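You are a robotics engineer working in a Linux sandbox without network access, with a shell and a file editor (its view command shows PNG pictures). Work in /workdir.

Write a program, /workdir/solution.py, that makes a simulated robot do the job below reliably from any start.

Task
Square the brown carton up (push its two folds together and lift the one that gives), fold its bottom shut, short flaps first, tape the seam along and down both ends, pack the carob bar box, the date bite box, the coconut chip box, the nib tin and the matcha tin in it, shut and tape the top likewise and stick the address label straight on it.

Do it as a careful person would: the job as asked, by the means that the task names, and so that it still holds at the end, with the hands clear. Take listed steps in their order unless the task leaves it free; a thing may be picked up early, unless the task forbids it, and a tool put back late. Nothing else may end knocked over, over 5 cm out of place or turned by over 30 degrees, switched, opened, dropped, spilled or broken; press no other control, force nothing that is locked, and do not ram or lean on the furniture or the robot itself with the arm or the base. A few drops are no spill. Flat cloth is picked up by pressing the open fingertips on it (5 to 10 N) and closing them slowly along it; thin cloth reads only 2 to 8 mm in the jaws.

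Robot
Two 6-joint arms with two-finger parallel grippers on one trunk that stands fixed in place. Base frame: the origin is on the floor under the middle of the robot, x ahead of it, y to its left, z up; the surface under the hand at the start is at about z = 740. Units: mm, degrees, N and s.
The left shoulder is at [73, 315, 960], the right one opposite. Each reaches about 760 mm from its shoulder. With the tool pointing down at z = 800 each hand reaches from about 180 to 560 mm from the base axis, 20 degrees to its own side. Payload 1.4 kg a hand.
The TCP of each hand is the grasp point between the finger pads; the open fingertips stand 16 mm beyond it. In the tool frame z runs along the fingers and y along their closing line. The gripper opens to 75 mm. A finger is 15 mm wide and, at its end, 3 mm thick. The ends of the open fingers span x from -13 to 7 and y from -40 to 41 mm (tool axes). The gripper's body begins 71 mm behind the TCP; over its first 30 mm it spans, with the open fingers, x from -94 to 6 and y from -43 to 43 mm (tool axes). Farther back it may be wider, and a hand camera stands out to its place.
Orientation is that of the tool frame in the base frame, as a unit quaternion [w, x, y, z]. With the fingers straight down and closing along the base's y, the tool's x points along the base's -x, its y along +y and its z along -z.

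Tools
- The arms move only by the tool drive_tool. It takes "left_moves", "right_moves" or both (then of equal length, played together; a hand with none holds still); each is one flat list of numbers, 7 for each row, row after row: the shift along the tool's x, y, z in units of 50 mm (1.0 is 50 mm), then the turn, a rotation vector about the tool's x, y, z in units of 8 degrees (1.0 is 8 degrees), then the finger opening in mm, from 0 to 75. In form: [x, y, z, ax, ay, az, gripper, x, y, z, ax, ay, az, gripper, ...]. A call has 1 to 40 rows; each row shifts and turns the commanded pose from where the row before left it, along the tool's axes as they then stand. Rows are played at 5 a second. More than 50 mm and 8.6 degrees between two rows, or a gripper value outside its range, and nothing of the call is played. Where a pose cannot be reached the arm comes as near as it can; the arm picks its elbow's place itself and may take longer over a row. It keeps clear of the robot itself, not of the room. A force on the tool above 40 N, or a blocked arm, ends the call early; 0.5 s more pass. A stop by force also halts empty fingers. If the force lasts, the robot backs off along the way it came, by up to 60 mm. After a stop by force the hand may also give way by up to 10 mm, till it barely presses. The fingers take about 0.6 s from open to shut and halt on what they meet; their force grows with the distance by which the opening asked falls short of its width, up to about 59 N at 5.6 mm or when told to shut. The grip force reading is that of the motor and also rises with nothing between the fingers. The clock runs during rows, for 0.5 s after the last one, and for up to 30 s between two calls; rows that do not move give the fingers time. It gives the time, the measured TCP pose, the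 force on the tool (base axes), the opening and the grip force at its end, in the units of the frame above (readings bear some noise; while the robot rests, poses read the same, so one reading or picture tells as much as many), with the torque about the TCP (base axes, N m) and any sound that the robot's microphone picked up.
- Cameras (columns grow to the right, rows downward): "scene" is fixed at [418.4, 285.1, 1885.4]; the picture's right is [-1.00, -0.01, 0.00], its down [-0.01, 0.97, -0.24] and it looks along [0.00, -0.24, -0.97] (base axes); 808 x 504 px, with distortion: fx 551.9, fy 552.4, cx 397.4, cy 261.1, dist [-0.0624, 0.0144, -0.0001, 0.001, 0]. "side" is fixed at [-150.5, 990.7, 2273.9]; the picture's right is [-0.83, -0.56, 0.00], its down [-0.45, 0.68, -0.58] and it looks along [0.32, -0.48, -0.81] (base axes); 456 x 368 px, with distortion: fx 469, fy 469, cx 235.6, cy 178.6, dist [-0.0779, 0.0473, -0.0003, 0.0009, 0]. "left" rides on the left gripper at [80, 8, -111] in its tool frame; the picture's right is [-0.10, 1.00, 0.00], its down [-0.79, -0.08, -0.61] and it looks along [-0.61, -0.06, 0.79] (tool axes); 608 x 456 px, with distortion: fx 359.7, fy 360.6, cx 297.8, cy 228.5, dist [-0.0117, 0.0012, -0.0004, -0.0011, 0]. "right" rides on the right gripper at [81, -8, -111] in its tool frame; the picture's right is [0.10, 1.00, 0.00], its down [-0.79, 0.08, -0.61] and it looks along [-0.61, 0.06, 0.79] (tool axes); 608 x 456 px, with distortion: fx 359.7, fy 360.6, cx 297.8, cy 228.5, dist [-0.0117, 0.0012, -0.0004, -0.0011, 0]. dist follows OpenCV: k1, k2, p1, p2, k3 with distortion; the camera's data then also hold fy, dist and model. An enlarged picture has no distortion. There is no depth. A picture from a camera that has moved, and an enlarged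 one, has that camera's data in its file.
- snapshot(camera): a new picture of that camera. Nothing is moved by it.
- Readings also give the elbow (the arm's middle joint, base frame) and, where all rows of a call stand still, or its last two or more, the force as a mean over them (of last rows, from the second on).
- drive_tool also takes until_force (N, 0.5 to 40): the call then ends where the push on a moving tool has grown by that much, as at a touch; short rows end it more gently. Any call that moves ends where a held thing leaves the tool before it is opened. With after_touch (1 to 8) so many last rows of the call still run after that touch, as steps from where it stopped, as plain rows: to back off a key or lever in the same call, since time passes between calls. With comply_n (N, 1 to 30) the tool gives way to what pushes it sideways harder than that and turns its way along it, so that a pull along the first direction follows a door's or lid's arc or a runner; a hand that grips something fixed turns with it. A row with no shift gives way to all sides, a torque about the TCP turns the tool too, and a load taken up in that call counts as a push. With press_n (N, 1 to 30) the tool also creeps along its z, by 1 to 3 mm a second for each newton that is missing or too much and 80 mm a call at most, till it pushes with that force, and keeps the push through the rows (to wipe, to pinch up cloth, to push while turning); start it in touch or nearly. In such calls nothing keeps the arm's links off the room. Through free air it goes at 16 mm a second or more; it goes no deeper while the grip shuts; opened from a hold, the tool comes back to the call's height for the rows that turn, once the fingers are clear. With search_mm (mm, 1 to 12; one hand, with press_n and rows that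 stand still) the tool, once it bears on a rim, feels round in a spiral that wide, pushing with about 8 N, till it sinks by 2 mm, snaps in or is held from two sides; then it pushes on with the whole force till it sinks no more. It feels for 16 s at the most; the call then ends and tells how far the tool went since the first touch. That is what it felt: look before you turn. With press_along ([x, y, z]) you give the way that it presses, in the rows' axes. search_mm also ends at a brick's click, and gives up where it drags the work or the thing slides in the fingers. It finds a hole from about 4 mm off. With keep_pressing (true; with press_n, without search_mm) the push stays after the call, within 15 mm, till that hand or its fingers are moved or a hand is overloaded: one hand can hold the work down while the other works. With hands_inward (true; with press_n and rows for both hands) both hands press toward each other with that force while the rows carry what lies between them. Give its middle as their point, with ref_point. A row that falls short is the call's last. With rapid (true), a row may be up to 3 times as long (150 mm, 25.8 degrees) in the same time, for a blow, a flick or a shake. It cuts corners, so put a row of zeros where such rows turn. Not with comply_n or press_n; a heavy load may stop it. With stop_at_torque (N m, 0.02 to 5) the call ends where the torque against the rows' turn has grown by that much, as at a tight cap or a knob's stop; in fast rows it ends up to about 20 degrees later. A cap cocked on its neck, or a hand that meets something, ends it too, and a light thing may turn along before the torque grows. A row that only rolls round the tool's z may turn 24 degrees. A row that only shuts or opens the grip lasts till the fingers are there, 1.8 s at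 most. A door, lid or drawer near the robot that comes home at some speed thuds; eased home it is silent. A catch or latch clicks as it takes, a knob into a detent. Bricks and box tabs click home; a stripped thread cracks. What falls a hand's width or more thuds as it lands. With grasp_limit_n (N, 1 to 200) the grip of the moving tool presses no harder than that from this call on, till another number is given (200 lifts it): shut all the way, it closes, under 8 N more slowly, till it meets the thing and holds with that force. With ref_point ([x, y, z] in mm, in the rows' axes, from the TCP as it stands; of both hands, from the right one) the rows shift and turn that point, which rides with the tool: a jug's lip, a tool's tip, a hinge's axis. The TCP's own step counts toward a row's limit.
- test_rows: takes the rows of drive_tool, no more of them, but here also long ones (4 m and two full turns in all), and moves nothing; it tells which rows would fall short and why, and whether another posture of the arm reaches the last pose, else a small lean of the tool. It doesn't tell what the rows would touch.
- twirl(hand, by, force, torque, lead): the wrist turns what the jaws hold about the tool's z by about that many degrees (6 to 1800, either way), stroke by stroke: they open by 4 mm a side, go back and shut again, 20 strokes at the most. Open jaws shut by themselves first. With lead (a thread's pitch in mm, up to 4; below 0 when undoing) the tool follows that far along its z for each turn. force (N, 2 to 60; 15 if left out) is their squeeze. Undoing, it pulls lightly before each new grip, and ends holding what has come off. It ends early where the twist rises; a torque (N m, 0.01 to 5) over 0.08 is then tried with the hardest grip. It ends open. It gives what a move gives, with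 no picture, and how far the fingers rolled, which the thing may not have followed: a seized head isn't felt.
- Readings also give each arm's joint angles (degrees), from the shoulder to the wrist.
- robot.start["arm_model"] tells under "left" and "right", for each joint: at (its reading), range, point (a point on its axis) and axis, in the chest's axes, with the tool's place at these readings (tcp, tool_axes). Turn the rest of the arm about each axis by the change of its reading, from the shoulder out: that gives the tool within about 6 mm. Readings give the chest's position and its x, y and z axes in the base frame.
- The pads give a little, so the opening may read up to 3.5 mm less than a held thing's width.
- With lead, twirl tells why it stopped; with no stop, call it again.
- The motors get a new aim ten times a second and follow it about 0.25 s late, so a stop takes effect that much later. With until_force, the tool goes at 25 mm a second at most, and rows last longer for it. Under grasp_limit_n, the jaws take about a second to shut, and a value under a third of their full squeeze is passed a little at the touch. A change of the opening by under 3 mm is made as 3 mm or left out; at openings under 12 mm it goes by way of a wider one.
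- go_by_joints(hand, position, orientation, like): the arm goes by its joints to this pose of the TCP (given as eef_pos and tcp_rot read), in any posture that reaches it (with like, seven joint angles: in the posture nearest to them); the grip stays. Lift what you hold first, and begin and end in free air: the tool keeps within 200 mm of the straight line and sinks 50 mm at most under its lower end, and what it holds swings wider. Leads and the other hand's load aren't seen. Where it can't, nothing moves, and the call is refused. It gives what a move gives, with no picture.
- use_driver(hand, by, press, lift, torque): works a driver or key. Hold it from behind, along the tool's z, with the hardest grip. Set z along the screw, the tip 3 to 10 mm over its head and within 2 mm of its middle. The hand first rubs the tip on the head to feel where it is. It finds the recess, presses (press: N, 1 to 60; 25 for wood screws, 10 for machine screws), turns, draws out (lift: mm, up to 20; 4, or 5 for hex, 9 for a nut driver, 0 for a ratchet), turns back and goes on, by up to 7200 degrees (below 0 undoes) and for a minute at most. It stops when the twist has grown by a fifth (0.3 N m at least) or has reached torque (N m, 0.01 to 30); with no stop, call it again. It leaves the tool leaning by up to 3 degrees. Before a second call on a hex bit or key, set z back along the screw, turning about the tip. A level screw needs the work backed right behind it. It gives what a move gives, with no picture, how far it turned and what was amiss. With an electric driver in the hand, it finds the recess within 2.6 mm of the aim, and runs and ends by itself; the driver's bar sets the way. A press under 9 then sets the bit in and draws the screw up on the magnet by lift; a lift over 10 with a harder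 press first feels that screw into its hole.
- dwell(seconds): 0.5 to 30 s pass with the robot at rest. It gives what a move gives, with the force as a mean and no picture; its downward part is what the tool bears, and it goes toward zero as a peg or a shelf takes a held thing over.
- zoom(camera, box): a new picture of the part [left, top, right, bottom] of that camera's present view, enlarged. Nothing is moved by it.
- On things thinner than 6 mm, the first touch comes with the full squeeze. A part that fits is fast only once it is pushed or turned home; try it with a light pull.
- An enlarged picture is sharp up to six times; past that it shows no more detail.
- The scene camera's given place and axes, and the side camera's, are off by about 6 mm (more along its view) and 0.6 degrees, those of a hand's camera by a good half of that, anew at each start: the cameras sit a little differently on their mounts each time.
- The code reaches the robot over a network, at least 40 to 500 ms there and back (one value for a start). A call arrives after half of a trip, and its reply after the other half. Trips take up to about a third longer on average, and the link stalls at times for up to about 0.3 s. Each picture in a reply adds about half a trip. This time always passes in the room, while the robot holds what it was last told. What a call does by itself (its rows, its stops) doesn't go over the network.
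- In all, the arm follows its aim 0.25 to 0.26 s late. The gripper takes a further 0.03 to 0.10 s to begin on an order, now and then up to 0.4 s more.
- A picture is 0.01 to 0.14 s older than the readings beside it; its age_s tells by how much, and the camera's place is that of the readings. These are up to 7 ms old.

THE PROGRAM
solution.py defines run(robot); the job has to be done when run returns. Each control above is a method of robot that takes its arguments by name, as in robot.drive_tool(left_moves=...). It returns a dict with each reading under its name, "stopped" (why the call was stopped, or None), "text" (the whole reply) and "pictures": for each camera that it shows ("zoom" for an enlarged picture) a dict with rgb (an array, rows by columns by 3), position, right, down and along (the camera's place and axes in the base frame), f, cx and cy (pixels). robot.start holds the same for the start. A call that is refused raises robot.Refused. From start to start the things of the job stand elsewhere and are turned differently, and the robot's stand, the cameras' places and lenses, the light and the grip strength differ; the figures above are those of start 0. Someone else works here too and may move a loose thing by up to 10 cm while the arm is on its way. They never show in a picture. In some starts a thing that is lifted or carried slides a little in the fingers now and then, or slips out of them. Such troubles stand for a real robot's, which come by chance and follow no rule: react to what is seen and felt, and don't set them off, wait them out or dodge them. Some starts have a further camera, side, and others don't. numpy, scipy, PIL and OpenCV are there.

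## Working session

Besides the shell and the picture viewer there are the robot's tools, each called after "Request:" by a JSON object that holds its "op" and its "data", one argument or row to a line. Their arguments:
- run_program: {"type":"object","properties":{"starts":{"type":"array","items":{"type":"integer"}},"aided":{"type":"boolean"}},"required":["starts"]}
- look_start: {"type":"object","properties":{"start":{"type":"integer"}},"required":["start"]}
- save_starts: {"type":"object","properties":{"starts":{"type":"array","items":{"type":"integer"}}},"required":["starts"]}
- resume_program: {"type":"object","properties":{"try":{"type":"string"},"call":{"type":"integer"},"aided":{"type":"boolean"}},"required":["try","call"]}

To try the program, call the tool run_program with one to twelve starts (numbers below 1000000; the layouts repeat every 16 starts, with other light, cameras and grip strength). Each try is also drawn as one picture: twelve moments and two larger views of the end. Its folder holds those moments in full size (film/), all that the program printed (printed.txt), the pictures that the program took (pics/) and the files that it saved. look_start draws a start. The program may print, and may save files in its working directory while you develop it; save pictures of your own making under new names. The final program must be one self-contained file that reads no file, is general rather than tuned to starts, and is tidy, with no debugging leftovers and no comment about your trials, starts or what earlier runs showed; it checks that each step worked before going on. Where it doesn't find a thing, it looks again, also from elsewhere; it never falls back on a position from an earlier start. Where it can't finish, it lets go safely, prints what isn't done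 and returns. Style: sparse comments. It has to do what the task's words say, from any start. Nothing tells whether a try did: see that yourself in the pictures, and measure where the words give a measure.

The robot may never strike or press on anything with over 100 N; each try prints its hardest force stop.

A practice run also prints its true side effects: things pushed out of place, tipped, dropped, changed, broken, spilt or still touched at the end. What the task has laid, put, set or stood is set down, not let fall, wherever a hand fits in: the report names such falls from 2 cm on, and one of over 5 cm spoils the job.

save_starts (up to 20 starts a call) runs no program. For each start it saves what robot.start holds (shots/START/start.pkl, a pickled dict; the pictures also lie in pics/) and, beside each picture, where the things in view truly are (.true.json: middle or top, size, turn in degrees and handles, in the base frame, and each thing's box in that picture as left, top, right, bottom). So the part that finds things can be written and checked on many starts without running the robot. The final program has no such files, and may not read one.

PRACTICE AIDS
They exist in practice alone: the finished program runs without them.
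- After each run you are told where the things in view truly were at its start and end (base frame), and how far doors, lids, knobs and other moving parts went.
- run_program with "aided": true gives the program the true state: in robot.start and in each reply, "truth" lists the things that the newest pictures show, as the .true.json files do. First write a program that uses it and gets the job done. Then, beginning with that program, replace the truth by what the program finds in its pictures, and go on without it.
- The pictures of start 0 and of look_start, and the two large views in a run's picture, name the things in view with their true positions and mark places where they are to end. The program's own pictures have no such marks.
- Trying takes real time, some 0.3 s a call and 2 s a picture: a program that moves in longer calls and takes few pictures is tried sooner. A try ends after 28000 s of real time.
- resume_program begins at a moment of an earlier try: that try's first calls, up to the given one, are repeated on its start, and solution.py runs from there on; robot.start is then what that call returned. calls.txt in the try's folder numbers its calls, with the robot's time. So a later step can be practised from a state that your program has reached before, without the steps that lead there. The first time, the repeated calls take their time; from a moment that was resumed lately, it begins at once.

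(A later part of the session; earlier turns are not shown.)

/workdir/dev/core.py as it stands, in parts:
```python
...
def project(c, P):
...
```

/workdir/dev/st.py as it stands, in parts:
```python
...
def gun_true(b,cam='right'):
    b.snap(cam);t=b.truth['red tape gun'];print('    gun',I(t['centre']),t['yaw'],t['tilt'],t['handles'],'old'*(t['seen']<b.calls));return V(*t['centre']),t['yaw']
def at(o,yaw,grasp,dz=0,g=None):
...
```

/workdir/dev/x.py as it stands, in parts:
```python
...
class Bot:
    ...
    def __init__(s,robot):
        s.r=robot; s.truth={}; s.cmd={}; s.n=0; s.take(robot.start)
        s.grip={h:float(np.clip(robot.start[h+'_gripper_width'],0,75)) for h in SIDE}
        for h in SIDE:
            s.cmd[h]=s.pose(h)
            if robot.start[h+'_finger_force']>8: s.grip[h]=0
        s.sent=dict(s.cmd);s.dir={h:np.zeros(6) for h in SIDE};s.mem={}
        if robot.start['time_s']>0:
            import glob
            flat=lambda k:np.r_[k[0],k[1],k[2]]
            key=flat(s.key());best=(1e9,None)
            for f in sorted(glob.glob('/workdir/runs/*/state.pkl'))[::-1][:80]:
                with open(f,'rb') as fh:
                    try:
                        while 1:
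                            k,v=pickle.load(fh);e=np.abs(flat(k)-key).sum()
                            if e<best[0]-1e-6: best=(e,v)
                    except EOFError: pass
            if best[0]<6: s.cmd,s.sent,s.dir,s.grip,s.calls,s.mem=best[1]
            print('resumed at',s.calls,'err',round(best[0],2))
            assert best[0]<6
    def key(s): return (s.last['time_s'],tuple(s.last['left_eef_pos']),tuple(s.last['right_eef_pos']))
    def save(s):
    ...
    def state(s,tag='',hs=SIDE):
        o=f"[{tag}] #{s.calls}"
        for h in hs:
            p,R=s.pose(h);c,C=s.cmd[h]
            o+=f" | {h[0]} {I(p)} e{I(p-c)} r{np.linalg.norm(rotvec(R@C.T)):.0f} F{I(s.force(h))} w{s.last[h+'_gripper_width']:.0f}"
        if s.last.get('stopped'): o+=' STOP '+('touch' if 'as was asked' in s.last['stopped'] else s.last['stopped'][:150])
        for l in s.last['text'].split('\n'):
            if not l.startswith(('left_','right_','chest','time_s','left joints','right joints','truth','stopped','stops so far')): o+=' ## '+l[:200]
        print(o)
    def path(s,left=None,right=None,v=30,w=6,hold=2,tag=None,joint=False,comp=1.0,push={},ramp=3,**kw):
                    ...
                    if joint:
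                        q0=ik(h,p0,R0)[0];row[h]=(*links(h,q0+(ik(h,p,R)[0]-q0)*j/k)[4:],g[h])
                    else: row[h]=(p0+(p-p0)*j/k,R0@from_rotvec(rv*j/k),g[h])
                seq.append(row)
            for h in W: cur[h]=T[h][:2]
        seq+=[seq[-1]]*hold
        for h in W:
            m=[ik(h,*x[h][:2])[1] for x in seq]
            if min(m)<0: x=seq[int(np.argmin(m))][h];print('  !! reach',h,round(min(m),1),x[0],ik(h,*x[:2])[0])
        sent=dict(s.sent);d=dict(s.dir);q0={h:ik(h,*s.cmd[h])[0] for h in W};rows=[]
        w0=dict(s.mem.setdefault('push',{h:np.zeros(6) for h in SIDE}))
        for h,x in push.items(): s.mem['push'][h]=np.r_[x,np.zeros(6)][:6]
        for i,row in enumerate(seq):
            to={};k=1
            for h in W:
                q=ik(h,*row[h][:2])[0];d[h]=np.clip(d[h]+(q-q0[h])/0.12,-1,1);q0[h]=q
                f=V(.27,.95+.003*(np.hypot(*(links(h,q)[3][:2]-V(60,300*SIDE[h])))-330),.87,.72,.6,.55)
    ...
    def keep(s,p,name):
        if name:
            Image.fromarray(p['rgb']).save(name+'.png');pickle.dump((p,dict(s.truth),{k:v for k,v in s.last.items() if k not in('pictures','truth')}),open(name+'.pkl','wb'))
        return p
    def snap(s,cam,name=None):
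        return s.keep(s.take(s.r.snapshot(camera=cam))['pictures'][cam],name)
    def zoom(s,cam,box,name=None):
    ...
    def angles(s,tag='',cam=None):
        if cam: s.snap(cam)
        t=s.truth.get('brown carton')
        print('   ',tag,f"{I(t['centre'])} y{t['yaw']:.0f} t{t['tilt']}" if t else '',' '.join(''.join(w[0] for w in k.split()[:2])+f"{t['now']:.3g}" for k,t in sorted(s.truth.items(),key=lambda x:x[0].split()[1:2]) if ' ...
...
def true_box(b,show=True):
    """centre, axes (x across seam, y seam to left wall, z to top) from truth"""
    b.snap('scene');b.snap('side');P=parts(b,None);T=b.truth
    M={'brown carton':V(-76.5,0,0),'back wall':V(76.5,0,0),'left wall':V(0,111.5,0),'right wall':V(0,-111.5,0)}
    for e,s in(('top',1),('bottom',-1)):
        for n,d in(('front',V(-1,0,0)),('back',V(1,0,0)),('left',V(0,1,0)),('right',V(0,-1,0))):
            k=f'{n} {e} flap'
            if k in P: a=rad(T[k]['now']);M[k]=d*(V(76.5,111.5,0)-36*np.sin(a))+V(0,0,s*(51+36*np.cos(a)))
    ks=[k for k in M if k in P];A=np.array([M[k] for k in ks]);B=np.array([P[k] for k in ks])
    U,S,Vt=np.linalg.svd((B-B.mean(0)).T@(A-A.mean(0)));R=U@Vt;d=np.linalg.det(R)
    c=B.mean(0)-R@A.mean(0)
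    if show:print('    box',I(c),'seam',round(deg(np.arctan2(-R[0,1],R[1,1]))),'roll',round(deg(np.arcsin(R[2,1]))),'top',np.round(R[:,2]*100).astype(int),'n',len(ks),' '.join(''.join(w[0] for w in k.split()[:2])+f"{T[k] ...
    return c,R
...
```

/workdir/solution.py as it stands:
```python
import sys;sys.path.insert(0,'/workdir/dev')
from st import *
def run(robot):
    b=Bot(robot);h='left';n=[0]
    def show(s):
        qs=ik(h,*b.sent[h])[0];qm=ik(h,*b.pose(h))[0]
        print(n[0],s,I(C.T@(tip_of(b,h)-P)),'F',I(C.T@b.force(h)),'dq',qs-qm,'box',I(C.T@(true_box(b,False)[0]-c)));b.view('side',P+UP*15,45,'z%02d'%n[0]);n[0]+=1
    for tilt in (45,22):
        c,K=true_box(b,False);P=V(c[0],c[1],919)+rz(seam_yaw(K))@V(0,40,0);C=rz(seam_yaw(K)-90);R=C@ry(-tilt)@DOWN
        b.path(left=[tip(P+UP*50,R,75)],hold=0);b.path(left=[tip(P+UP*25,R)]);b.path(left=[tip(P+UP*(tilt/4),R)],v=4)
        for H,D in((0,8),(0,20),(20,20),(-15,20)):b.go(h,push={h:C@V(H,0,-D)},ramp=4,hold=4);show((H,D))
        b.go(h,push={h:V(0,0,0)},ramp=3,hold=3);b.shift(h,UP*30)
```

```bash
mkdir -p /workdir/src; cd /workdir; cat > src/a_geometry.py <<'E'
"""Squares up the brown carton, tapes its bottom, packs it, tapes its top and labels it."""
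import re

import cv2
import numpy as np
from scipy import ndimage
from scipy.optimize import least_squares, minimize
from scipy.spatial.transform import Rotation

rad, deg = np.radians, np.degrees
TABLE = 740.0
UP = np.array([0.0, 0.0, 1.0])
DOWN = np.diag([-1.0, 1.0, -1.0])
SIDE = {"left": 1, "right": -1}
LOW = np.array([-148, -88, 17, -88, 2, -118.0])
HIGH = np.array([173, 118, 175, 88, 178, 118.0])
STIFFNESS = np.array([78, 80, 80, 28, 11, 10.0])  # N m per radian


class Trouble(Exception):
    """A step did not have its effect."""


def V(*a):
    return np.array(a, float)


def unit(v):
    return np.asarray(v, float) / np.linalg.norm(v)


def rx(a):
    c, s = np.cos(rad(a)), np.sin(rad(a))
    return np.array([[1, 0, 0], [0, c, -s], [0, s, c]])


def ry(a):
    c, s = np.cos(rad(a)), np.sin(rad(a))
    return np.array([[c, 0, s], [0, 1, 0], [-s, 0, c]])


def rz(a):
    c, s = np.cos(rad(a)), np.sin(rad(a))
    return np.array([[c, -s, 0], [s, c, 0], [0, 0, 1]])


def rotvec(R):
    return deg(Rotation.from_matrix(R).as_rotvec())


def from_rotvec(v):
    return Rotation.from_rotvec(rad(v)).as_matrix()


def wrap(a, period=360.0):
    return (a + period / 2) % period - period / 2


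def heading(v):
    return deg(np.arctan2(v[1], v[0]))


class Place:
    """A level frame on the table. A carton's seam runs along its y."""

    def __init__(self, x, y, yaw):
        self.origin, self.yaw, self.axes = V(x, y, TABLE), float(yaw), rz(yaw)

    def at(self, x, y, z):
        return self.origin + self.axes @ V(x, y, z)

    def local(self, p):
        return (p - self.origin) @ self.axes

    def tip(self, x, y, z, attitude, grip=None):
        """Waypoint that puts the fingertips at a point of this frame."""
        R = self.axes @ attitude
        return self.at(x, y, z) - 16 * R[:, 2], R, grip

    def moved(self, x=0, y=0, yaw=0):
        return Place(*self.at(x, y, 0)[:2], self.yaw + yaw)

    def towards(self, other, k):
        return Place(*(self.origin + k * (other.origin - self.origin))[:2], self.yaw + k * (other.yaw - self.yaw))

    def near(self, other, mm, degrees):
        return np.linalg.norm(self.origin - other.origin) < mm and abs(self.yaw - other.yaw) < degrees


def shoulder(hand):
    return V(60, 300 * SIDE[hand], 960)


def ik(hand, p, R):
    """Joint angles for a TCP pose and their least margin to a limit, in degrees."""
    s = SIDE[hand]
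    w = p - R @ V(44, 0, 166.3) - shoulder(hand)
    yaw = heading(w)
    N = rz(-yaw) @ R @ DOWN
    lean = deg(np.arcsin(np.clip(-N[1, 2], -1, 1)))
    pitch = deg(np.arctan2(N[0, 2], N[2, 2]))
    roll = deg(np.arctan2(N[1, 0], N[1, 1]))
    r = np.hypot(w[0], w[1]) - 20 + 74 * np.sin(rad(pitch))
    h = w[2] + 74 * np.cos(rad(pitch))
    span = np.hypot(r, h)
    d = np.clip(span, 20, 516.2)
    q2 = deg(np.arctan2(r, h) - np.arccos((d * d + 264 ** 2 - 252.24 ** 2) / (2 * 264 * d)))
    q3 = deg(np.arccos((d * d - 264 ** 2 - 252.24 ** 2) / (2 * 264 * 252.24))) + 13.76
    q = V(-s * yaw, q2, q3, wrap(pitch + 180 - q2 - q3), 90 + s * lean, s * roll)
    return q, min(np.min(q - LOW), np.min(HIGH - q), (512 - span) / 1.5)


def links(hand, q):
    """Shoulder, elbow, wrist pitch, wrist centre, TCP and tool axes for joint angles."""
    s = SIDE[hand]
    Z = rz(-s * q[0])
    a = shoulder(hand) + Z @ V(20, 0, 0)
    b = a + Z @ ry(q[1]) @ V(0, 0, 264)
    c = b + Z @ ry(q[1] + q[2] - 90) @ V(245, 0, 60)
    P = Z @ ry(q[1] + q[2] + q[3] - 180)
    w = c + P @ V(0, 0, -74)
    R = P @ rx(s * (q[4] - 90)) @ rz(s * q[5]) @ DOWN
    return a, b, c, w, w + R @ V(44, 0, 166.3), R


def jacobian(hand, q):
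    """TCP shift (m) and turn for one radian of each joint."""
    p, R = links(hand, q)[4:]
    J = np.zeros((6, 6))
    for i in range(6):
        p1, R1 = links(hand, q + 0.01 * np.eye(6)[i])[4:]
        D = R1 @ R.T
        J[:, i] = np.r_[(p1 - p) / 1000, D[2, 1], D[0, 2], D[1, 0]] / rad(0.01)
    return J


def margin(hand, waypoints):
    return min(ik(hand, *w[:2])[1] for w in waypoints)
E
cat > src/b_arms.py <<'E'


STAY = (None, None, None)
FREE = {"left": V(0, 0, 0), "right": V(0, 0, 0)}


def both(*pairs):
    return {hand: [pair[hand] for pair in pairs] for hand in SIDE}


class Arms:
    """Drives the arms along waypoints (position, axes, opening), making up for their soft, sticky joints."""

    def __init__(self, robot):
        self.robot, self.now = robot, robot.start
        self.aim = {h: self.pose(h) for h in SIDE}
        self.sent = dict(self.aim)
        self.grip = {h: float(np.clip(self.width(h), 0, 75)) for h in SIDE}
        self.sense, self.wrench, self.offset = ({h: np.zeros(6) for h in SIDE} for _ in range(3))
        self.sounds = []

    def call(self, control, **arguments):
        try:
            reply = getattr(self.robot, control)(**arguments)
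        except self.robot.Refused as refusal:
            raise Trouble(f"{control} was refused: {refusal}")
        if "left_eef_pos" in reply:
            self.now = reply
        for line in re.findall(r"heard: (.*)", reply["text"]):
            self.sounds += re.findall(r"[a-z]+", line)
        return reply

    def pose(self, hand):
        w, x, y, z = self.now[hand + "_tcp_rot"]
        return V(*self.now[hand + "_eef_pos"]), Rotation.from_quat([x, y, z, w]).as_matrix()

    def tip(self, hand):
        p, R = self.pose(hand)
        return p + 16 * R[:, 2]

    def width(self, hand):
        return self.now[hand + "_gripper_width"]

    def dwell(self, seconds):
        self.call("dwell", seconds=seconds)

    def forget(self, hand):
        self.aim[hand] = self.sent[hand] = self.pose(hand)
        for state in (self.sense, self.wrench, self.offset):
            state[hand] = np.zeros(6)

    def by_joints(self, hand, p, R):
        x, y, z, w = Rotation.from_matrix(R).as_quat().tolist()
        reply = self.call("go_by_joints", hand=hand, position=p.tolist(), orientation=[w, x, y, z])
        self.forget(hand)
        if reply["stopped"]:
            raise Trouble(reply["stopped"])
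        self.aim[hand] = self.sent[hand] = (p, R)

    def interpolate(self, paths, speed, spin, by_joints):
        poses, at, grip = [], dict(self.aim), dict(self.grip)
        for i in range(max(map(len, paths.values()))):
            goal, n = {}, 1
            for h, path in paths.items():
                p, R, opening = path[min(i, len(path) - 1)]
                goal[h] = (at[h][0] if p is None else p, at[h][1] if R is None else R)
                grip[h] = grip[h] if opening is None else opening
                way = np.linalg.norm(goal[h][0] - at[h][0]) / speed
                n = max(n, int(np.ceil(max(way, np.linalg.norm(rotvec(at[h][1].T @ goal[h][1])) / spin) - 1e-6)))
            for k in np.arange(1, n + 1) / n:
                step = {}
                for h, (p, R) in goal.items():
                    p0, R0 = at[h]
                    if by_joints:
                        step[h] = (*links(h, (1 - k) * ik(h, p0, R0)[0] + k * ik(h, p, R)[0])[4:], grip[h])
                    else:
                        step[h] = (p0 + k * (p - p0), R0 @ from_rotvec(k * rotvec(R0.T @ R)), grip[h])
                poses.append(step)
            at.update(goal)
        return poses

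    def command(self, hand, q, sense, wrench):
        """The pose to ask for so that the arm stands at q and pushes with the wrench."""
        reach = np.linalg.norm((links(hand, q)[3] - shoulder(hand))[:2])
        friction = V(0.27, 0.95 + 0.003 * (reach - 330), 0.87, 0.72, 0.6, 0.55)
        give = deg(jacobian(hand, q).T @ wrench / STIFFNESS) if wrench.any() else 0
        return links(hand, np.clip(q + give + friction * sense + self.offset[hand], LOW + 3, HIGH - 3))[4:]

    def move(self, left=None, right=None, speed=30, spin=6, hold=2, push=None, ramp=3, by_joints=False, **options):
        """Speed and spin are per row; push gives each hand a force or wrench, reached over ramp rows and kept."""
        paths = {h: path for h, path in (("left", left), ("right", right)) if path}
        push = push or {}
        paths.update({h: [STAY] for h in push if h not in paths})
        poses = self.interpolate(paths, speed, spin, by_joints)
        poses += poses[-1:] * hold
        for h in paths:
            if margin(h, [poses[-1][h]]) < -25:
                raise Trouble(f"the {h} hand cannot reach there")
        before, sent, rows = dict(self.wrench), dict(self.sent), []
        self.wrench.update({h: np.r_[w, np.zeros(6)][:6] for h, w in push.items()})
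        joints = {h: ik(h, *self.aim[h])[0] for h in paths}
        for i, step in enumerate(poses):
            goal, n, k = {}, 1, min(1, (i + 1) / min(ramp, len(poses)))
            for h in paths:
                q = ik(h, *step[h][:2])[0]
                self.sense[h], joints[h] = np.clip(self.sense[h] + (q - joints[h]) / 0.12, -1, 1), q
                p, R = goal[h] = self.command(h, q, self.sense[h], (1 - k) * before[h] + k * self.wrench[h])
                n = max(n, int(np.linalg.norm(p - sent[h][0]) / 49) + 1,
                        int(np.linalg.norm(rotvec(sent[h][1].T @ R)) / 8.4) + 1)
            for rest in range(n, 0, -1):
                row = {}
                for h, (p, R) in goal.items():
                    shift, turn = (p - sent[h][0]) / rest, rotvec(sent[h][1].T @ R) / rest
                    row[h] = np.round(np.r_[sent[h][1].T @ shift / 50, turn / 8, step[h][2]], 7).tolist()
                    sent[h] = (sent[h][0] + shift, sent[h][1] @ from_rotvec(turn))
                rows.append(row)
        for i in range(0, len(rows), 40):
            part = rows[i:i + 40]
            reply = self.call("drive_tool", **{h + "_moves": sum((row[h] for row in part), []) for h in paths}, **options)
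            self.grip.update({h: part[-1][h][6] for h in paths})
            if reply["stopped"] or "out of reach" in reply["text"]:
                for h in paths:
                    self.by_joints(h, *self.pose(h))
                raise Trouble(reply["stopped"] or "a pose was out of reach")
        self.sent = sent
        self.aim.update({h: poses[-1][h][:2] for h in paths})

    def go(self, hand, *waypoints, push=None, **options):
        self.move(**{hand: list(waypoints) or [STAY]}, push=None if push is None else {hand: push}, **options)

    def shift(self, hand, by, **options):
        self.go(hand, (self.aim[hand][0] + by, None, None), **options)

    def fingers(self, hand, opening, hold=3, **options):
        self.go(hand, (None, None, opening), hold=hold, **options)

    def trim(self, hand, contact=None, gain=0.7, lever=V(0, 0, 0)):
        """Offsets the joints against the pose error, except along the normal of a contact at the lever's end."""
        (p, R), (p0, R0) = self.pose(hand), self.aim[hand]
        error = np.r_[(p0 - p) / 1000, rad(rotvec(R0 @ R.T))]
        if contact is not None:
            error[:3] -= contact * (contact @ (error[:3] + np.cross(error[3:], lever / 1000)))
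        change = deg(np.linalg.solve(jacobian(hand, ik(hand, p0, R0)[0]), error))
        self.offset[hand] = np.clip(self.offset[hand] + gain * change, -8, 8)

    def settle(self, hand, times=1):
        for _ in range(times):
            self.trim(hand)
            self.go(hand, hold=1)

    def untrim(self, *hands):
        for h in hands or SIDE:
            self.offset[h] = np.zeros(6)

    def park(self, *hands):
        """Takes hands that are in free air out of the cameras' way."""
        self.untrim(*hands)
        hands = hands or tuple(SIDE)
        self.move(**{h: [(V(290, 350 * SIDE[h], 1010), ry(-20) @ DOWN, None)] for h in hands},
                  speed=40, spin=8, hold=0, by_joints=True, push={h: FREE[h] for h in hands})
E
cat > build.py <<'E'
import glob,sys
code=''.join(open(f).read() for f in sorted(glob.glob('/workdir/src/*.py')))
open('/workdir/dev/lib.py','w').write(code)
if len(sys.argv)>1 and sys.argv[1]=='final': open('/workdir/solution.py','w').write(code)
else: open('/workdir/solution.py','w').write("import sys;sys.path.insert(0,'/workdir/dev')\nfrom h import *\n"+sys.stdin.read())
E
```

```text
(no output)
```

```bash
cd /workdir; cat > src/d_steps.py <<'E'


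FOLD_AT = Place(400, -25, 17)  # both hands reach the short flaps here
TAPE_AT = Place(445, -20, 60)  # here the gun passes the holding arm
ROLLER, ROLL = V(141.5, -50.5, 0), V(37, 8.5, 0)  # in the gun's frame
GUN_Z = 37
TURN_GRIP, TAPE_GRIP = V(-52, -17.5, 0), V(-38, -17.5, 0)
TAPE_HAND = ry(-10) @ DOWN @ rz(180)


def along_seam(pitch, lean=0):
    """Fingers closing across the seam, pointing away from its near end and, by lean, to the near side."""
    return rz(-90) @ rx(-lean) @ ry(-pitch) @ DOWN


def on_flap(half, angle, r, off):
    """Outward and upward place of a point that stands off a flap's outer face."""
    a = rad(angle)
    return half - r * np.sin(a) + off * np.cos(a), r * np.cos(a) + off * np.sin(a)


class Job:
    def __init__(self, robot):
        self.arms = Arms(robot)
        self.eyes = Eyes(self.arms)
        self.box = self.gun = self.gun_home = None
        self.top = TALL

    def survey(self):
        self.arms.park()
        self.eyes.survey()
        self.box, self.gun_home = self.eyes.flat(), self.eyes.gun()
        self.gun = self.gun_home

    def slide(self, start, end, z, half, across):
        """Slides a flat-topped thing from start to end under the fingertips of both hands."""
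        arms = self.arms

        def tips(k, up):
            frame, pair = start.towards(end, k), {}
            for h, s in SIDE.items():
                p = frame.origin + rz(across + (k - 0.5) * (end.yaw - start.yaw)) @ V(0, s * half, z + up)
                far = p - shoulder(h)
                R = rz(heading(far)) @ ry(-np.interp(np.hypot(*far[:2]), [400, 540], [12, 26])) @ DOWN
                pair[h] = (p - 16 * R[:, 2], R, 0)
            return pair

        down = {h: -7 * UP for h in SIDE}
        arms.move(**both(tips(0, 110)), by_joints=True, hold=0)
        arms.move(**both(tips(0, 25)), hold=0)
        arms.move(**both(tips(0, 3)), speed=6, hold=0)
        arms.move(push=down)
        arms.move(**both(*[tips(k, 3) for k in np.linspace(0, 1, 7)]), speed=8)
        arms.move(push=FREE)
        arms.move(**both(tips(1, 25), tips(1, 110)), speed=20, hold=0)

    def lay_out(self):
        low, high = self.eyes.free_span
        y = np.clip(-25, low + 295, high - 145) if high - low > 440 else (low + high) / 2 + 75
        goal = Place(max(400, self.eyes.table_front + 90), y - 75, 0)
        for _ in range(7):
            middle = self.box.moved(y=-75)
            if middle.near(goal, 15, 5):
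                return
            end = Place(*goal.origin[:2], middle.yaw + np.clip(-middle.yaw, -40, 40))
            self.slide(middle, end, 9, 95, 0)
            self.arms.park()
            self.box = self.eyes.flat(end.moved(y=75))
        raise Trouble("the flat carton would not slide into place")

    def square(self):
        """Pushes the folds together and swings the one that rises over, a little past square."""
        arms, flat = self.arms, self.box
        C = flat.axes

        def folds(gap, z, lean):
            return {"left": flat.tip(0, 115 + gap, z[0], rx(-22) @ rz(25) @ ry(-10) @ DOWN, 0),
                    "right": flat.tip(0, -265 - gap, z[1], rx(-lean) @ rz(-25 * (lean < 0)) @ ry(-10) @ DOWN, 0)}

        def squeeze(left, down, right):
            return {"left": C @ V(0, -left, -down), "right": C @ V(0, right, 0)}

        def backstop(t):
            k = np.clip((t - 24) / 48, 0, 1)
            return flat.tip(0, 115, floor[0], rx(-22 - 13 * k) @ rz(25 - 25 * k) @ ry(-10) @ DOWN)

        def lifter(t):
            c, s = np.cos(rad(t)), np.sin(rad(t))
            A = rx(-max(8, heading((220 + 150 * c, 150 * s)) - 8)) @ ry(-10 - t / 9) @ DOWN
            return flat.tip(*V(0, -113 - 150 * c, floor[1] + 150 * s) + A[:, 2] * np.clip((t - 15) * 0.7, 0, 20), A)

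        def swing(start, end, force, hold=0):
            ts = np.linspace(start, end, abs(end - start) // 3 + 1)[1:]
            diagonal = unit(V(0, 220 + 150 * np.cos(rad(end)), -150 * np.sin(rad(end))))
            arms.move(left=[backstop(t) for t in ts], right=[lifter(t) for t in ts], hold=hold,
                      push={"left": C @ V(0, -0.7 * force, -5), "right": force * C @ diagonal})

        arms.move(**both(folds(16, (150, 150), -12)), by_joints=True, hold=0)
        for lean, rise in [(-12, 5), (-12, 4), (10, 0), (-12, 6), (-12, 3), (10, 1), (-12, 7), (-12, 5)]:
            arms.move(**both(folds(16, (25, 25), lean)), hold=0)
            arms.move(**both(folds(16, (-4, -4), lean)), speed=12)
            floor = V(*[arms.tip(h)[2] - TABLE for h in SIDE])
            z = floor + V(0, rise)
            arms.move(**both(folds(16, z, lean)), speed=3)
            arms.move(**both(folds(0, z, lean)), speed=4, push=squeeze(4, 3, 3))
            arms.move(hold=3, push=squeeze(12, 6, 13))
            if np.linalg.norm(arms.tip("left") - arms.tip("right")) > 352:
                arms.move(**both(folds(0, z + V(0, 8), lean)), speed=2, hold=3, ramp=6, push=squeeze(30, 13, 35))
                arms.go("right", folds(-3, z + V(0, 32), lean)["right"], speed=3, hold=0)
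                swing(15, 24, 10)
                swing(24, 51, 4)
                swing(51, 72, 3, 2)
                lag = (arms.aim["right"][0] - arms.pose("right")[0]) @ C[:, 1]
                self.note("square", lean, rise, floor, lag)
                if lag < 32:
                    break
                swing(72, 15, 3)
            arms.move(**both(folds(0, z + V(0, 2), lean)), speed=8, push=squeeze(4, 3, 3))
            arms.move(**both(folds(18, z + 3, lean)), speed=6, push=FREE)
        else:
            raise Trouble("neither fold of the carton would rise")
        swing(72, 114, 4)
        arms.shift("right", C @ V(0, 48, -15), speed=6)
        arms.dwell(7)
        p, stop = arms.aim["right"][0], backstop(114)[0]
        arms.go("right", (p + C @ V(0, -110, 35), None, None), (p + C @ V(0, -210, 45), None, None),
                speed=12, hold=0, push=FREE["right"])
        arms.move(push=FREE)
        arms.move(left=[(stop + C @ V(0, 20, 30), None, None), (stop + C @ V(0, 70, 170), None, None)],
                  right=[(p + C @ V(0, -220, 100), None, None)], hold=0)
        arms.park()
        self.box, angle = self.eyes.tube(flat)
        if abs(angle - 90) > 15:
            raise Trouble("the carton is not square")

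    def stand(self):
        """Lifts the lying carton by its upper bottom flap and stands it bottom up."""
        arms, tube = self.arms, self.box
        goal = FOLD_AT.moved(x=5, y=-5, yaw=-2)

        def hand(pitch):
            return ry(-pitch) @ DOWN @ rz(-90)

        def holding(x, z):
            return goal.tip(*V(x, 0, z) - 35 * hand(20)[:, 2], hand(20))

        A = hand(45)
        inward, across = A[:, 2], unit(V(1, 0, 1))
        edge = V(-125.5, 0, 155) + 40 * inward + 20 * across
        arms.go("right", tube.tip(*edge - 90 * inward + 40 * UP, A, 75), by_joints=True, hold=0)
        arms.go("right", tube.tip(*edge - 60 * inward, A), tube.tip(*edge, A), speed=15)
        arms.go("right", tube.tip(*edge + 72 * across, A), speed=12, hold=0)
        arms.fingers("right", 0)
        self.note("flap", arms.width("right"))
        arms.go("right", holding(-65, 245), speed=14, spin=4)
        arms.go("right", *[holding(228 * np.sin(rad(a)) - 75, 228 * np.cos(rad(a))) for a in (10, 20, 30, 41)], speed=12)
        arms.fingers("right", 75)
        arms.shift("right", 10 * UP - 75 * arms.aim["right"][1][:, 2])
        arms.park()
        self.box = self.eyes.box(goal, self.top, 0, 0)

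    def drag(self, goal, short, mm=15, degrees=4):
        """Moves the open carton by its far long flap."""
        arms, A = self.arms, along_seam(35)
        for _ in range(4):
            if self.box.near(goal, mm, degrees):
                return
            start, pinch = self.box, V(76.7, 40, self.top + 45)
            clear = pinch + V(0, 35, 55)
            arms.go("left", start.tip(*clear, A, 70), by_joints=True, hold=0)
            arms.go("left", start.tip(*pinch, A), speed=12)
            arms.fingers("left", 0, grasp_limit_n=200)
            arms.go("left", *[start.towards(goal, k).tip(*pinch, A) for k in (0.25, 0.5, 0.75, 1)], speed=8, spin=3)
            arms.settle("left")
            arms.fingers("left", 60)
            arms.untrim("left")
            arms.go("left", goal.tip(*clear, A), speed=15, hold=0)
            arms.park("left")
            self.box = self.eyes.box(goal, self.top, short, 0)
        raise Trouble("the carton would not move into place")

    def fold(self, half, hinge, finger, off, end):
        """Folds two opposite flaps inward at once; the push follows the angle and radius that the hands read."""
        arms, box = self.arms, self.box
        out = {h: s * (V(0, 1, 0) if half > 100 else V(1, 0, 0)) for h, s in SIDE.items()}

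        def radius(a):
            return np.interp(a, [30, 90], [58, 50])

        def pair(a, away=0, up=0):
            tips = {}
            for h in SIDE:
                x, z = on_flap(half, a, radius(a), off[h])
                spot, attitude, grip = finger(h, a)
                tips[h] = box.tip(*spot + out[h] * (x + away) + UP * (hinge + z + up), attitude, grip)
            return tips

        arms.move(**both(pair(0, 22, 50)), by_joints=True, hold=0)
        arms.move(**both(pair(0, 22), pair(0)), speed=10)
        force, angle, stalled = {h: V(2, 0) for h in SIDE}, dict.fromkeys(SIDE, 0), 0
        while min(angle.values()) < end and stalled < 5:
            least = min(angle.values())
            goal = min(least + 14, end + 8)
            c, s = np.cos(rad(goal - 6)), np.sin(rad(goal - 6))
            push = {h: box.axes @ (f[0] * (-c * out[h] - s * UP) + f[1] * (c * UP - s * out[h])) for h, f in force.items()}
            arms.move(**both(pair(goal)), speed=8, hold=1, ramp=2, push=push)
            for h in SIDE:
                p = box.local(arms.tip(h))
                x, z = half - p @ out[h], p[2] - hinge
                r = np.hypot(x, z)
                angle[h] = deg(np.arctan2(x, z) + np.arcsin(min(1, off[h] / r)))
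                force[h] = np.clip(force[h] + V((goal - angle[h] - 3) * 0.22, (radius(angle[h]) - r) * 0.2), [1, -5], [17, 6])
            self.note("fold", goal, angle, force)
            stalled = stalled + 1 if min(angle.values()) < least + 1.5 else 0
        back = [pair(a, 0, 4) for a in np.arange(end - 20, 59, -20)]
        arms.move(**both(*back, pair(45, 10, 20), pair(20, 10, 55)), speed=15, hold=0, push=FREE)
        arms.park()

    def fold_short(self):
        """Creases the short flaps far inward, so that they stay down by themselves."""
        def finger(h, a):
            s = SIDE[h]
            return V(10, 0, 0), ry(-12) @ rx(-s * np.interp(a, [90, 156], [27, 16])) @ DOWN @ rz(90 * s), 0

        self.drag(FOLD_AT, 0, 30, 10)
        self.fold(111.7, self.top - 5.7, finger, {"left": 7, "right": 7}, 148)
        self.box = self.eyes.box(self.box, self.top, 88, 0)

    def fold_long(self):
        def finger(h, a):
            return V(0, 35, 0), *((along_seam(27, 25), 0) if h == "left" else (ry(-33) @ DOWN, 70))

        self.drag(TAPE_AT, 88)
        self.fold(76.7, self.top - 2, finger, {"left": 6, "right": 7}, 88)
        self.box = self.eyes.box(self.box, self.top, 88, 48)
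E
cat > src/c_vision.py <<'E'


TALL, SHORT = 179.0, 106.0  # height of the shut end, bottom up and bottom down


class Eyes:
    pass
E
cat > dev/h.py <<'E'
"""development harness: truth-backed eyes, notes, resume"""
import sys,pickle,glob
from lib import *
import lib
from PIL import Image
np.set_printoptions(precision=1,suppress=True,linewidth=200)
def I(v):
    if isinstance(v,dict): return '/'.join(I(x) for x in v.values())
    if isinstance(v,Place): return I([*v.origin[:2],v.yaw])
    if isinstance(v,str): return v
    return ','.join(str(int(round(x))) for x in np.atleast_1d(v))
Place.__repr__=lambda s:I(s)
sys.path.insert(0,'/workdir/dev')
from core import project,rays,on_plane
class DevArms(Arms):
    calls=0;job=None
    def __init__(s,robot): super().__init__(robot);s.truth={};s.take(robot.start)
    def take(s,r):
        for t in r.get('truth') or []: s.truth[t['name'].replace('brown carton ','')]=dict(t,seen=s.calls)
    def call(s,control,**kw):
        s.calls+=1;r=super().call(control,**kw);s.take(r)
        if r.get('stopped'):print('  STOP',s.calls,r['stopped'][:160])
        for l in r['text'].split('\n'):
            if control=='drive_tool' and not l.startswith(('left_','right_','chest','time_s','left joints','right joints','truth','stop','heard')): print('  ##',s.calls,l[:200])
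        return r
    def move(s,left=None,right=None,**kw):
        for h,W in(('left',left),('right',right)):
            W=[(w[0],s.aim[h][1] if w[1] is None else w[1]) for w in W or [] if w[0] is not None]
            if W and margin(h,W)<2: w=min(W,key=lambda w:ik(h,*w)[1]);print('  !! reach',s.calls,h,I(margin(h,W)),I(w[0]),I(ik(h,*w)[0]))
        super().move(left,right,**kw);s.job.save()
    def dwell(s,t): super().dwell(t);s.job.save()
class TrueEyes:
    def __init__(s,arms): s.arms=arms
    def snap(s,*cams):
        for c in cams or('scene','side'):
            if c in s.arms.robot.start.get('pictures',{c:0}) or c!='side' or s.arms.robot.start['time_s']>0:
                try:s.arms.call('snapshot',camera=c)
                except Trouble:pass
        return {k:t for k,t in s.arms.truth.items() if t['seen']>=s.arms.calls-1}
    def survey(s):
        s.snap();T=s.arms.truth;g=[V(*T[k]['centre']) for k in('carob bar box','coconut chip box')];b=g[0]+(g[1]-g[0])*110/155
        s.table_front=b[0]-175;s.free_span=(T['red tape gun']['centre'][1]+90,b[1]-80);s.note('span',s.free_span,s.table_front)
    def note(s,*a):s.arms.job.note(*a)
    def flat(s,guess=None):
        t=s.snap()['brown carton'];p=Place(*t['centre'][:2],wrap(t['yaw']+90));s.note('flat',p);return p
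    def gun(s,guess=None):
        s.snap();t=s.arms.truth['red tape gun'];p=Place(*t['centre'][:2],t['yaw']);s.note('gun',p,t['tilt']);return p
    def good(s,name):
        s.snap('scene','left');t=s.arms.truth[name];return Place(*t['centre'][:2],t['yaw'])
    def fit(s,show=True):
        T=s.snap();M={'brown carton':V(-76.5,0,0),'back wall':V(76.5,0,0),'left wall':V(0,111.5,0),'right wall':V(0,-111.5,0)}
        for e,k0 in(('top',1),('bottom',-1)):
            for n,d in(('front',V(-1,0,0)),('back',V(1,0,0)),('left',V(0,1,0)),('right',V(0,-1,0))):
                k=f'{n} {e} flap'
                if k in T: a=rad(T[k]['now']);M[k]=d*(V(76.5,111.5,0)-36*np.sin(a))+V(0,0,k0*(51+36*np.cos(a)))
        ks=[k for k in M if k in T];A=np.array([M[k] for k in ks]);B=np.array([T[k]['centre'] for k in ks])
        U,S,Vt=np.linalg.svd((B-B.mean(0)).T@(A-A.mean(0)));R=U@Vt;c=B.mean(0)-R@A.mean(0);yaw=heading(R[:,1])-90
        if show:s.note('box',c,wrap(yaw-45,180)+45,'top',R[:,2]*100,' '.join(''.join(w[0] for w in k.split()[:2])+f"{T[k]['now']:.0f}" for k in sorted(ks,key=lambda x:x.split()[1:2]+[x]) if 'now' in T[k] and k not in('back wall',)))
        s.T=T;return c,wrap(yaw-45,180)+45,R
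    def tube(s,guess):
        c,yaw,R=s.fit();return Place(*c[:2],yaw),[s.T[k]['now'] for k in('left wall','right wall','back wall') if k in s.T][0]
    def box(s,guess,top,short,long):
        c,yaw,R=s.fit();assert abs(R[2,2])>.97;return Place(*c[:2],yaw)
class Dev(Job):
    quiet=()
    def __init__(s,robot,eyes=TrueEyes):
        old=lib.Arms,lib.Eyes;lib.Arms,lib.Eyes=DevArms,eyes;super().__init__(robot);lib.Arms,lib.Eyes=old;s.arms.job=s
        if robot.start['time_s']>0:
            key=s.key();best=(1e9,None)
            for f in sorted(glob.glob('/workdir/runs/*/state2.pkl'))[::-1][:60]:
                with open(f,'rb') as fh:
                    try:
                        while 1:
                            k,v=pickle.load(fh);e=np.abs(k-key).sum()
                            if e<best[0]-1e-6 or (e<best[0]+1e-6 and best[2]==f): best=(e,v,f)
                    except EOFError: pass
            for o,d in zip((s,s.arms,s.eyes),pickle.loads(best[1])): o.__dict__.update(d)
            print('resumed at',s.arms.calls,'err',round(best[0],2));assert best[0]<6
    def key(s): n=s.arms.now;return np.r_[n['time_s'],n['left_eef_pos'],n['right_eef_pos']]
    def save(s):
        v=[{k:x for k,x in o.__dict__.items() if k not in('arms','eyes','robot','now','job','quiet','cams')} for o in(s,s.arms,s.eyes)]
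        with open('state2.pkl','ab') as f: pickle.dump((s.key(),pickle.dumps(v)),f)
    def note(s,*a):
        if a[0] not in s.quiet: print(f'#{s.arms.calls}',*[I(x) for x in a])
    def do(s,*names):
        for n in names:
            getattr(s,n)();s.save();print(f"== {n} done #{s.arms.calls} t{s.arms.now['time_s']:.0f}")
    def view(s,cam,P,r,name):
        if not hasattr(s,'cams'): s.cams={}
        if cam in SIDE or cam not in s.cams: s.cams[cam]=s.arms.call('snapshot',camera=cam)['pictures'][cam]
        c=p=s.cams[cam]
        if r:
            uv=project(c,P);k=max(15,r*c['f']/((np.array(P)-c['position'])@c['along']));H,W=c['rgb'].shape[:2];uv=np.clip(uv,20,[W-20,H-20])
            p=s.arms.call('zoom',camera=cam,box=[int(x) for x in(max(0,uv[0]-k),max(0,uv[1]-k),min(W,uv[0]+k),min(H,uv[1]+k))])['pictures']['zoom']
        Image.fromarray(p['rgb']).save(name+'.png');pickle.dump((p,dict(s.arms.truth),{k:v for k,v in s.arms.now.items() if k not in('pictures','truth')}),open(name+'.pkl','wb'))
E
python build.py <<'E'
def run(robot):
    j=Dev(robot);j.do('survey','lay_out','square','stand','fold_short','fold_long')
E
python -c "import solution"
```

```text
(no output)
```

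Request:
{"op": "run_program", "data": {
  "starts": [9],
  "aided": true
}}

```text
start 9: the program crashed; ended at 113 s after 77 calls; force stops 0; side effects: none; picture: runs/062_start9/film.png
truly, at the start (base frame, mm): brown carton middle [396.0, -24.0, 742.0], turned -99.0 degrees; carob bar box middle [319.0, 270.0, 764.0], turned -92.0 degrees; brown carton inside top [352.0, -18.0, 818.0], turned -99.0 degrees; date bite box middle [399.0, 267.0, 766.0], turned -92.0 degrees; coconut chip box middle [474.0, 265.0, 766.0], turned -92.0 degrees; nib tin middle [547.0, 308.0, 767.0], turned -92.0 degrees; matcha tin middle [544.0, 218.0, 767.0], turned -92.0 degrees; address label middle [749.0, -386.0, 815.0], turned -64.0 degrees; brown carton front bottom flap middle [308.0, -11.0, 742.0], turned to 0.0 degrees (shut 90.0, open 0.0); brown carton left bottom flap middle [317.0, 23.0, 748.0], turned to 0.0 degrees (shut 90.0, open 0.0); brown carton back bottom flap middle [285.0, -159.0, 751.0], turned to 0.0 degrees (shut 90.0, open 0.0); brown carton left wall middle [401.0, 10.0, 748.0], turned to 2.0 degrees (shut 90.0, open 0.0); brown carton back wall middle [373.0, -172.0, 751.0], turned to 178.0 degrees (shut 90.0, open 0.0); brown carton front top flap middle [484.0, -38.0, 742.0], turned to 0.0 degrees (shut 90.0, open 0.0); brown carton left top flap middle [485.0, -3.0, 748.0], turned to 0.0 degrees (shut 90.0, open 0.0); brown carton back top flap middle [461.0, -186.0, 751.0], turned to 0.0 degrees (shut 90.0, open 0.0)
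truly, at the end (base frame, mm): brown carton middle [400.0, -25.0, 742.0], turned -95.0 degrees; carob bar box middle [319.0, 270.0, 764.0], turned -92.0 degrees; brown carton inside top [355.0, -21.0, 818.0], turned -95.0 degrees; date bite box middle [399.0, 267.0, 766.0], turned -92.0 degrees; coconut chip box middle [474.0, 265.0, 766.0], turned -92.0 degrees; nib tin middle [547.0, 308.0, 767.0], turned -92.0 degrees; matcha tin middle [544.0, 218.0, 767.0], turned -92.0 degrees; address label middle [749.0, -386.0, 815.0], turned -64.0 degrees; snack board middle [429.0, 266.0, 744.0], turned -92.0 degrees; red tape gun middle [451.0, -451.0, 777.0], turned 23.0 degrees; brown carton right wall middle [383.0, -210.0, 744.0], turned to 2.0 degrees (shut 90.0, open 0.0); brown carton back bottom flap middle [298.0, -167.0, 751.0], turned to 0.0 degrees (shut 90.0, open 0.0); brown carton back wall middle [386.0, -175.0, 751.0], turned to 178.0 degrees (shut 90.0, open 0.0); tape gun board middle [451.0, -444.0, 744.0], turned -77.0 degrees; brown carton right top flap middle [467.0, -218.0, 744.0], turned to -0.0 degrees (shut 90.0, open 0.0); brown carton back top flap middle [474.0, -183.0, 751.0], turned to 0.0 degrees (shut 90.0, open 0.0)
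truly, parts that move: brown carton front bottom flap turns from 90 (shut) to 0 (open) degrees: 0 at the start, 0 to 0 on the way, 0 at the end; brown carton left bottom flap turns from 90 (shut) to 0 (open) degrees: 0 at the start, 0 to 0 on the way, 0 at the end; brown carton back bottom flap turns from 90 (shut) to 0 (open) degrees: 0 at the start, 0 to 0 on the way, 0 at the end; brown carton left wall turns from 90 (shut) to 0 (open) degrees: 2 at the start, 2 to 2 on the way, 2 at the end; brown carton back wall turns from 90 (shut) to 0 (open) degrees: 178 at the start, 178 to 178 on the way, 178 at the end; brown carton front top flap turns from 90 (shut) to 0 (open) degrees: 0 at the start, 0 to 0 on the way, 0 at the end; brown carton left top flap turns from 90 (shut) to 0 (open) degrees: 0 at the start, 0 to 0 on the way, 0 at the end; brown carton back top flap turns from 90 (shut) to 0 (open) degrees: 0 at the start, 0 to 0 on the way, 0 at the end
#3 span -361,186 254
#5 flat 396,-24,-9
#7 gun 451,-451,23 0
== survey done #7 t2
#17 flat 397,-25,-7
#27 flat 397,-25,-7
#37 flat 399,-25,-6
#47 flat 399,-25,-6
#57 flat 399,-25,-5
#67 flat 400,-26,-5
#77 flat 400,-25,-5
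Traceback (most recent call last):
  File "solution.py", line 4, in run
    j=Dev(robot);j.do('survey','lay_out','square','stand','fold_short','fold_long')
                 ~~~~^^^^^^^^^^^^^^^^^^^^^^^^^^^^^^^^^^^^^^^^^^^^^^^^^^^^^^^^^^^^^^
  File "/workdir/dev/h.py", line 87, in do
    getattr(s,n)();s.save();print(f"== {n} done #{s.arms.calls} t{s.arms.now['time_s']:.0f}")
    ~~~~~~~~~~~~^^
  File "/workdir/dev/lib.py", line 374, in lay_out
    raise Trouble("the flat carton would not slide into place")
lib.Trouble: the flat carton would not slide into place
```

```bash
cd /workdir; ls; ls src dev; wc -l src/* dev/*.py; cat build.py
```

```text
build.py
dev
mont.py
p.sh
pics
runs
shots
solution.py
src
start0
top.py
dev:
__pycache__
core.py
h.py
lib.py
s1.py
s2.py
s3.py
s4.py
st.py
x.py

src:
a_geometry.py
b_arms.py
c_vision.py
d_steps.py
  138 src/a_geometry.py
  160 src/b_arms.py
    7 src/c_vision.py
  235 src/d_steps.py
  162 dev/core.py
   95 dev/h.py
  540 dev/lib.py
   27 dev/s1.py
    9 dev/s2.py
   21 dev/s3.py
   28 dev/s4.py
  400 dev/st.py
  180 dev/x.py
 2002 total
import glob,sys
code=''.join(open(f).read() for f in sorted(glob.glob('/workdir/src/*.py')))
open('/workdir/dev/lib.py','w').write(code)
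if len(sys.argv)>1 and sys.argv[1]=='final': open('/workdir/solution.py','w').write(code)
else: open('/workdir/solution.py','w').write("import sys;sys.path.insert(0,'/workdir/dev')\nfrom h import *\n"+sys.stdin.read())
```

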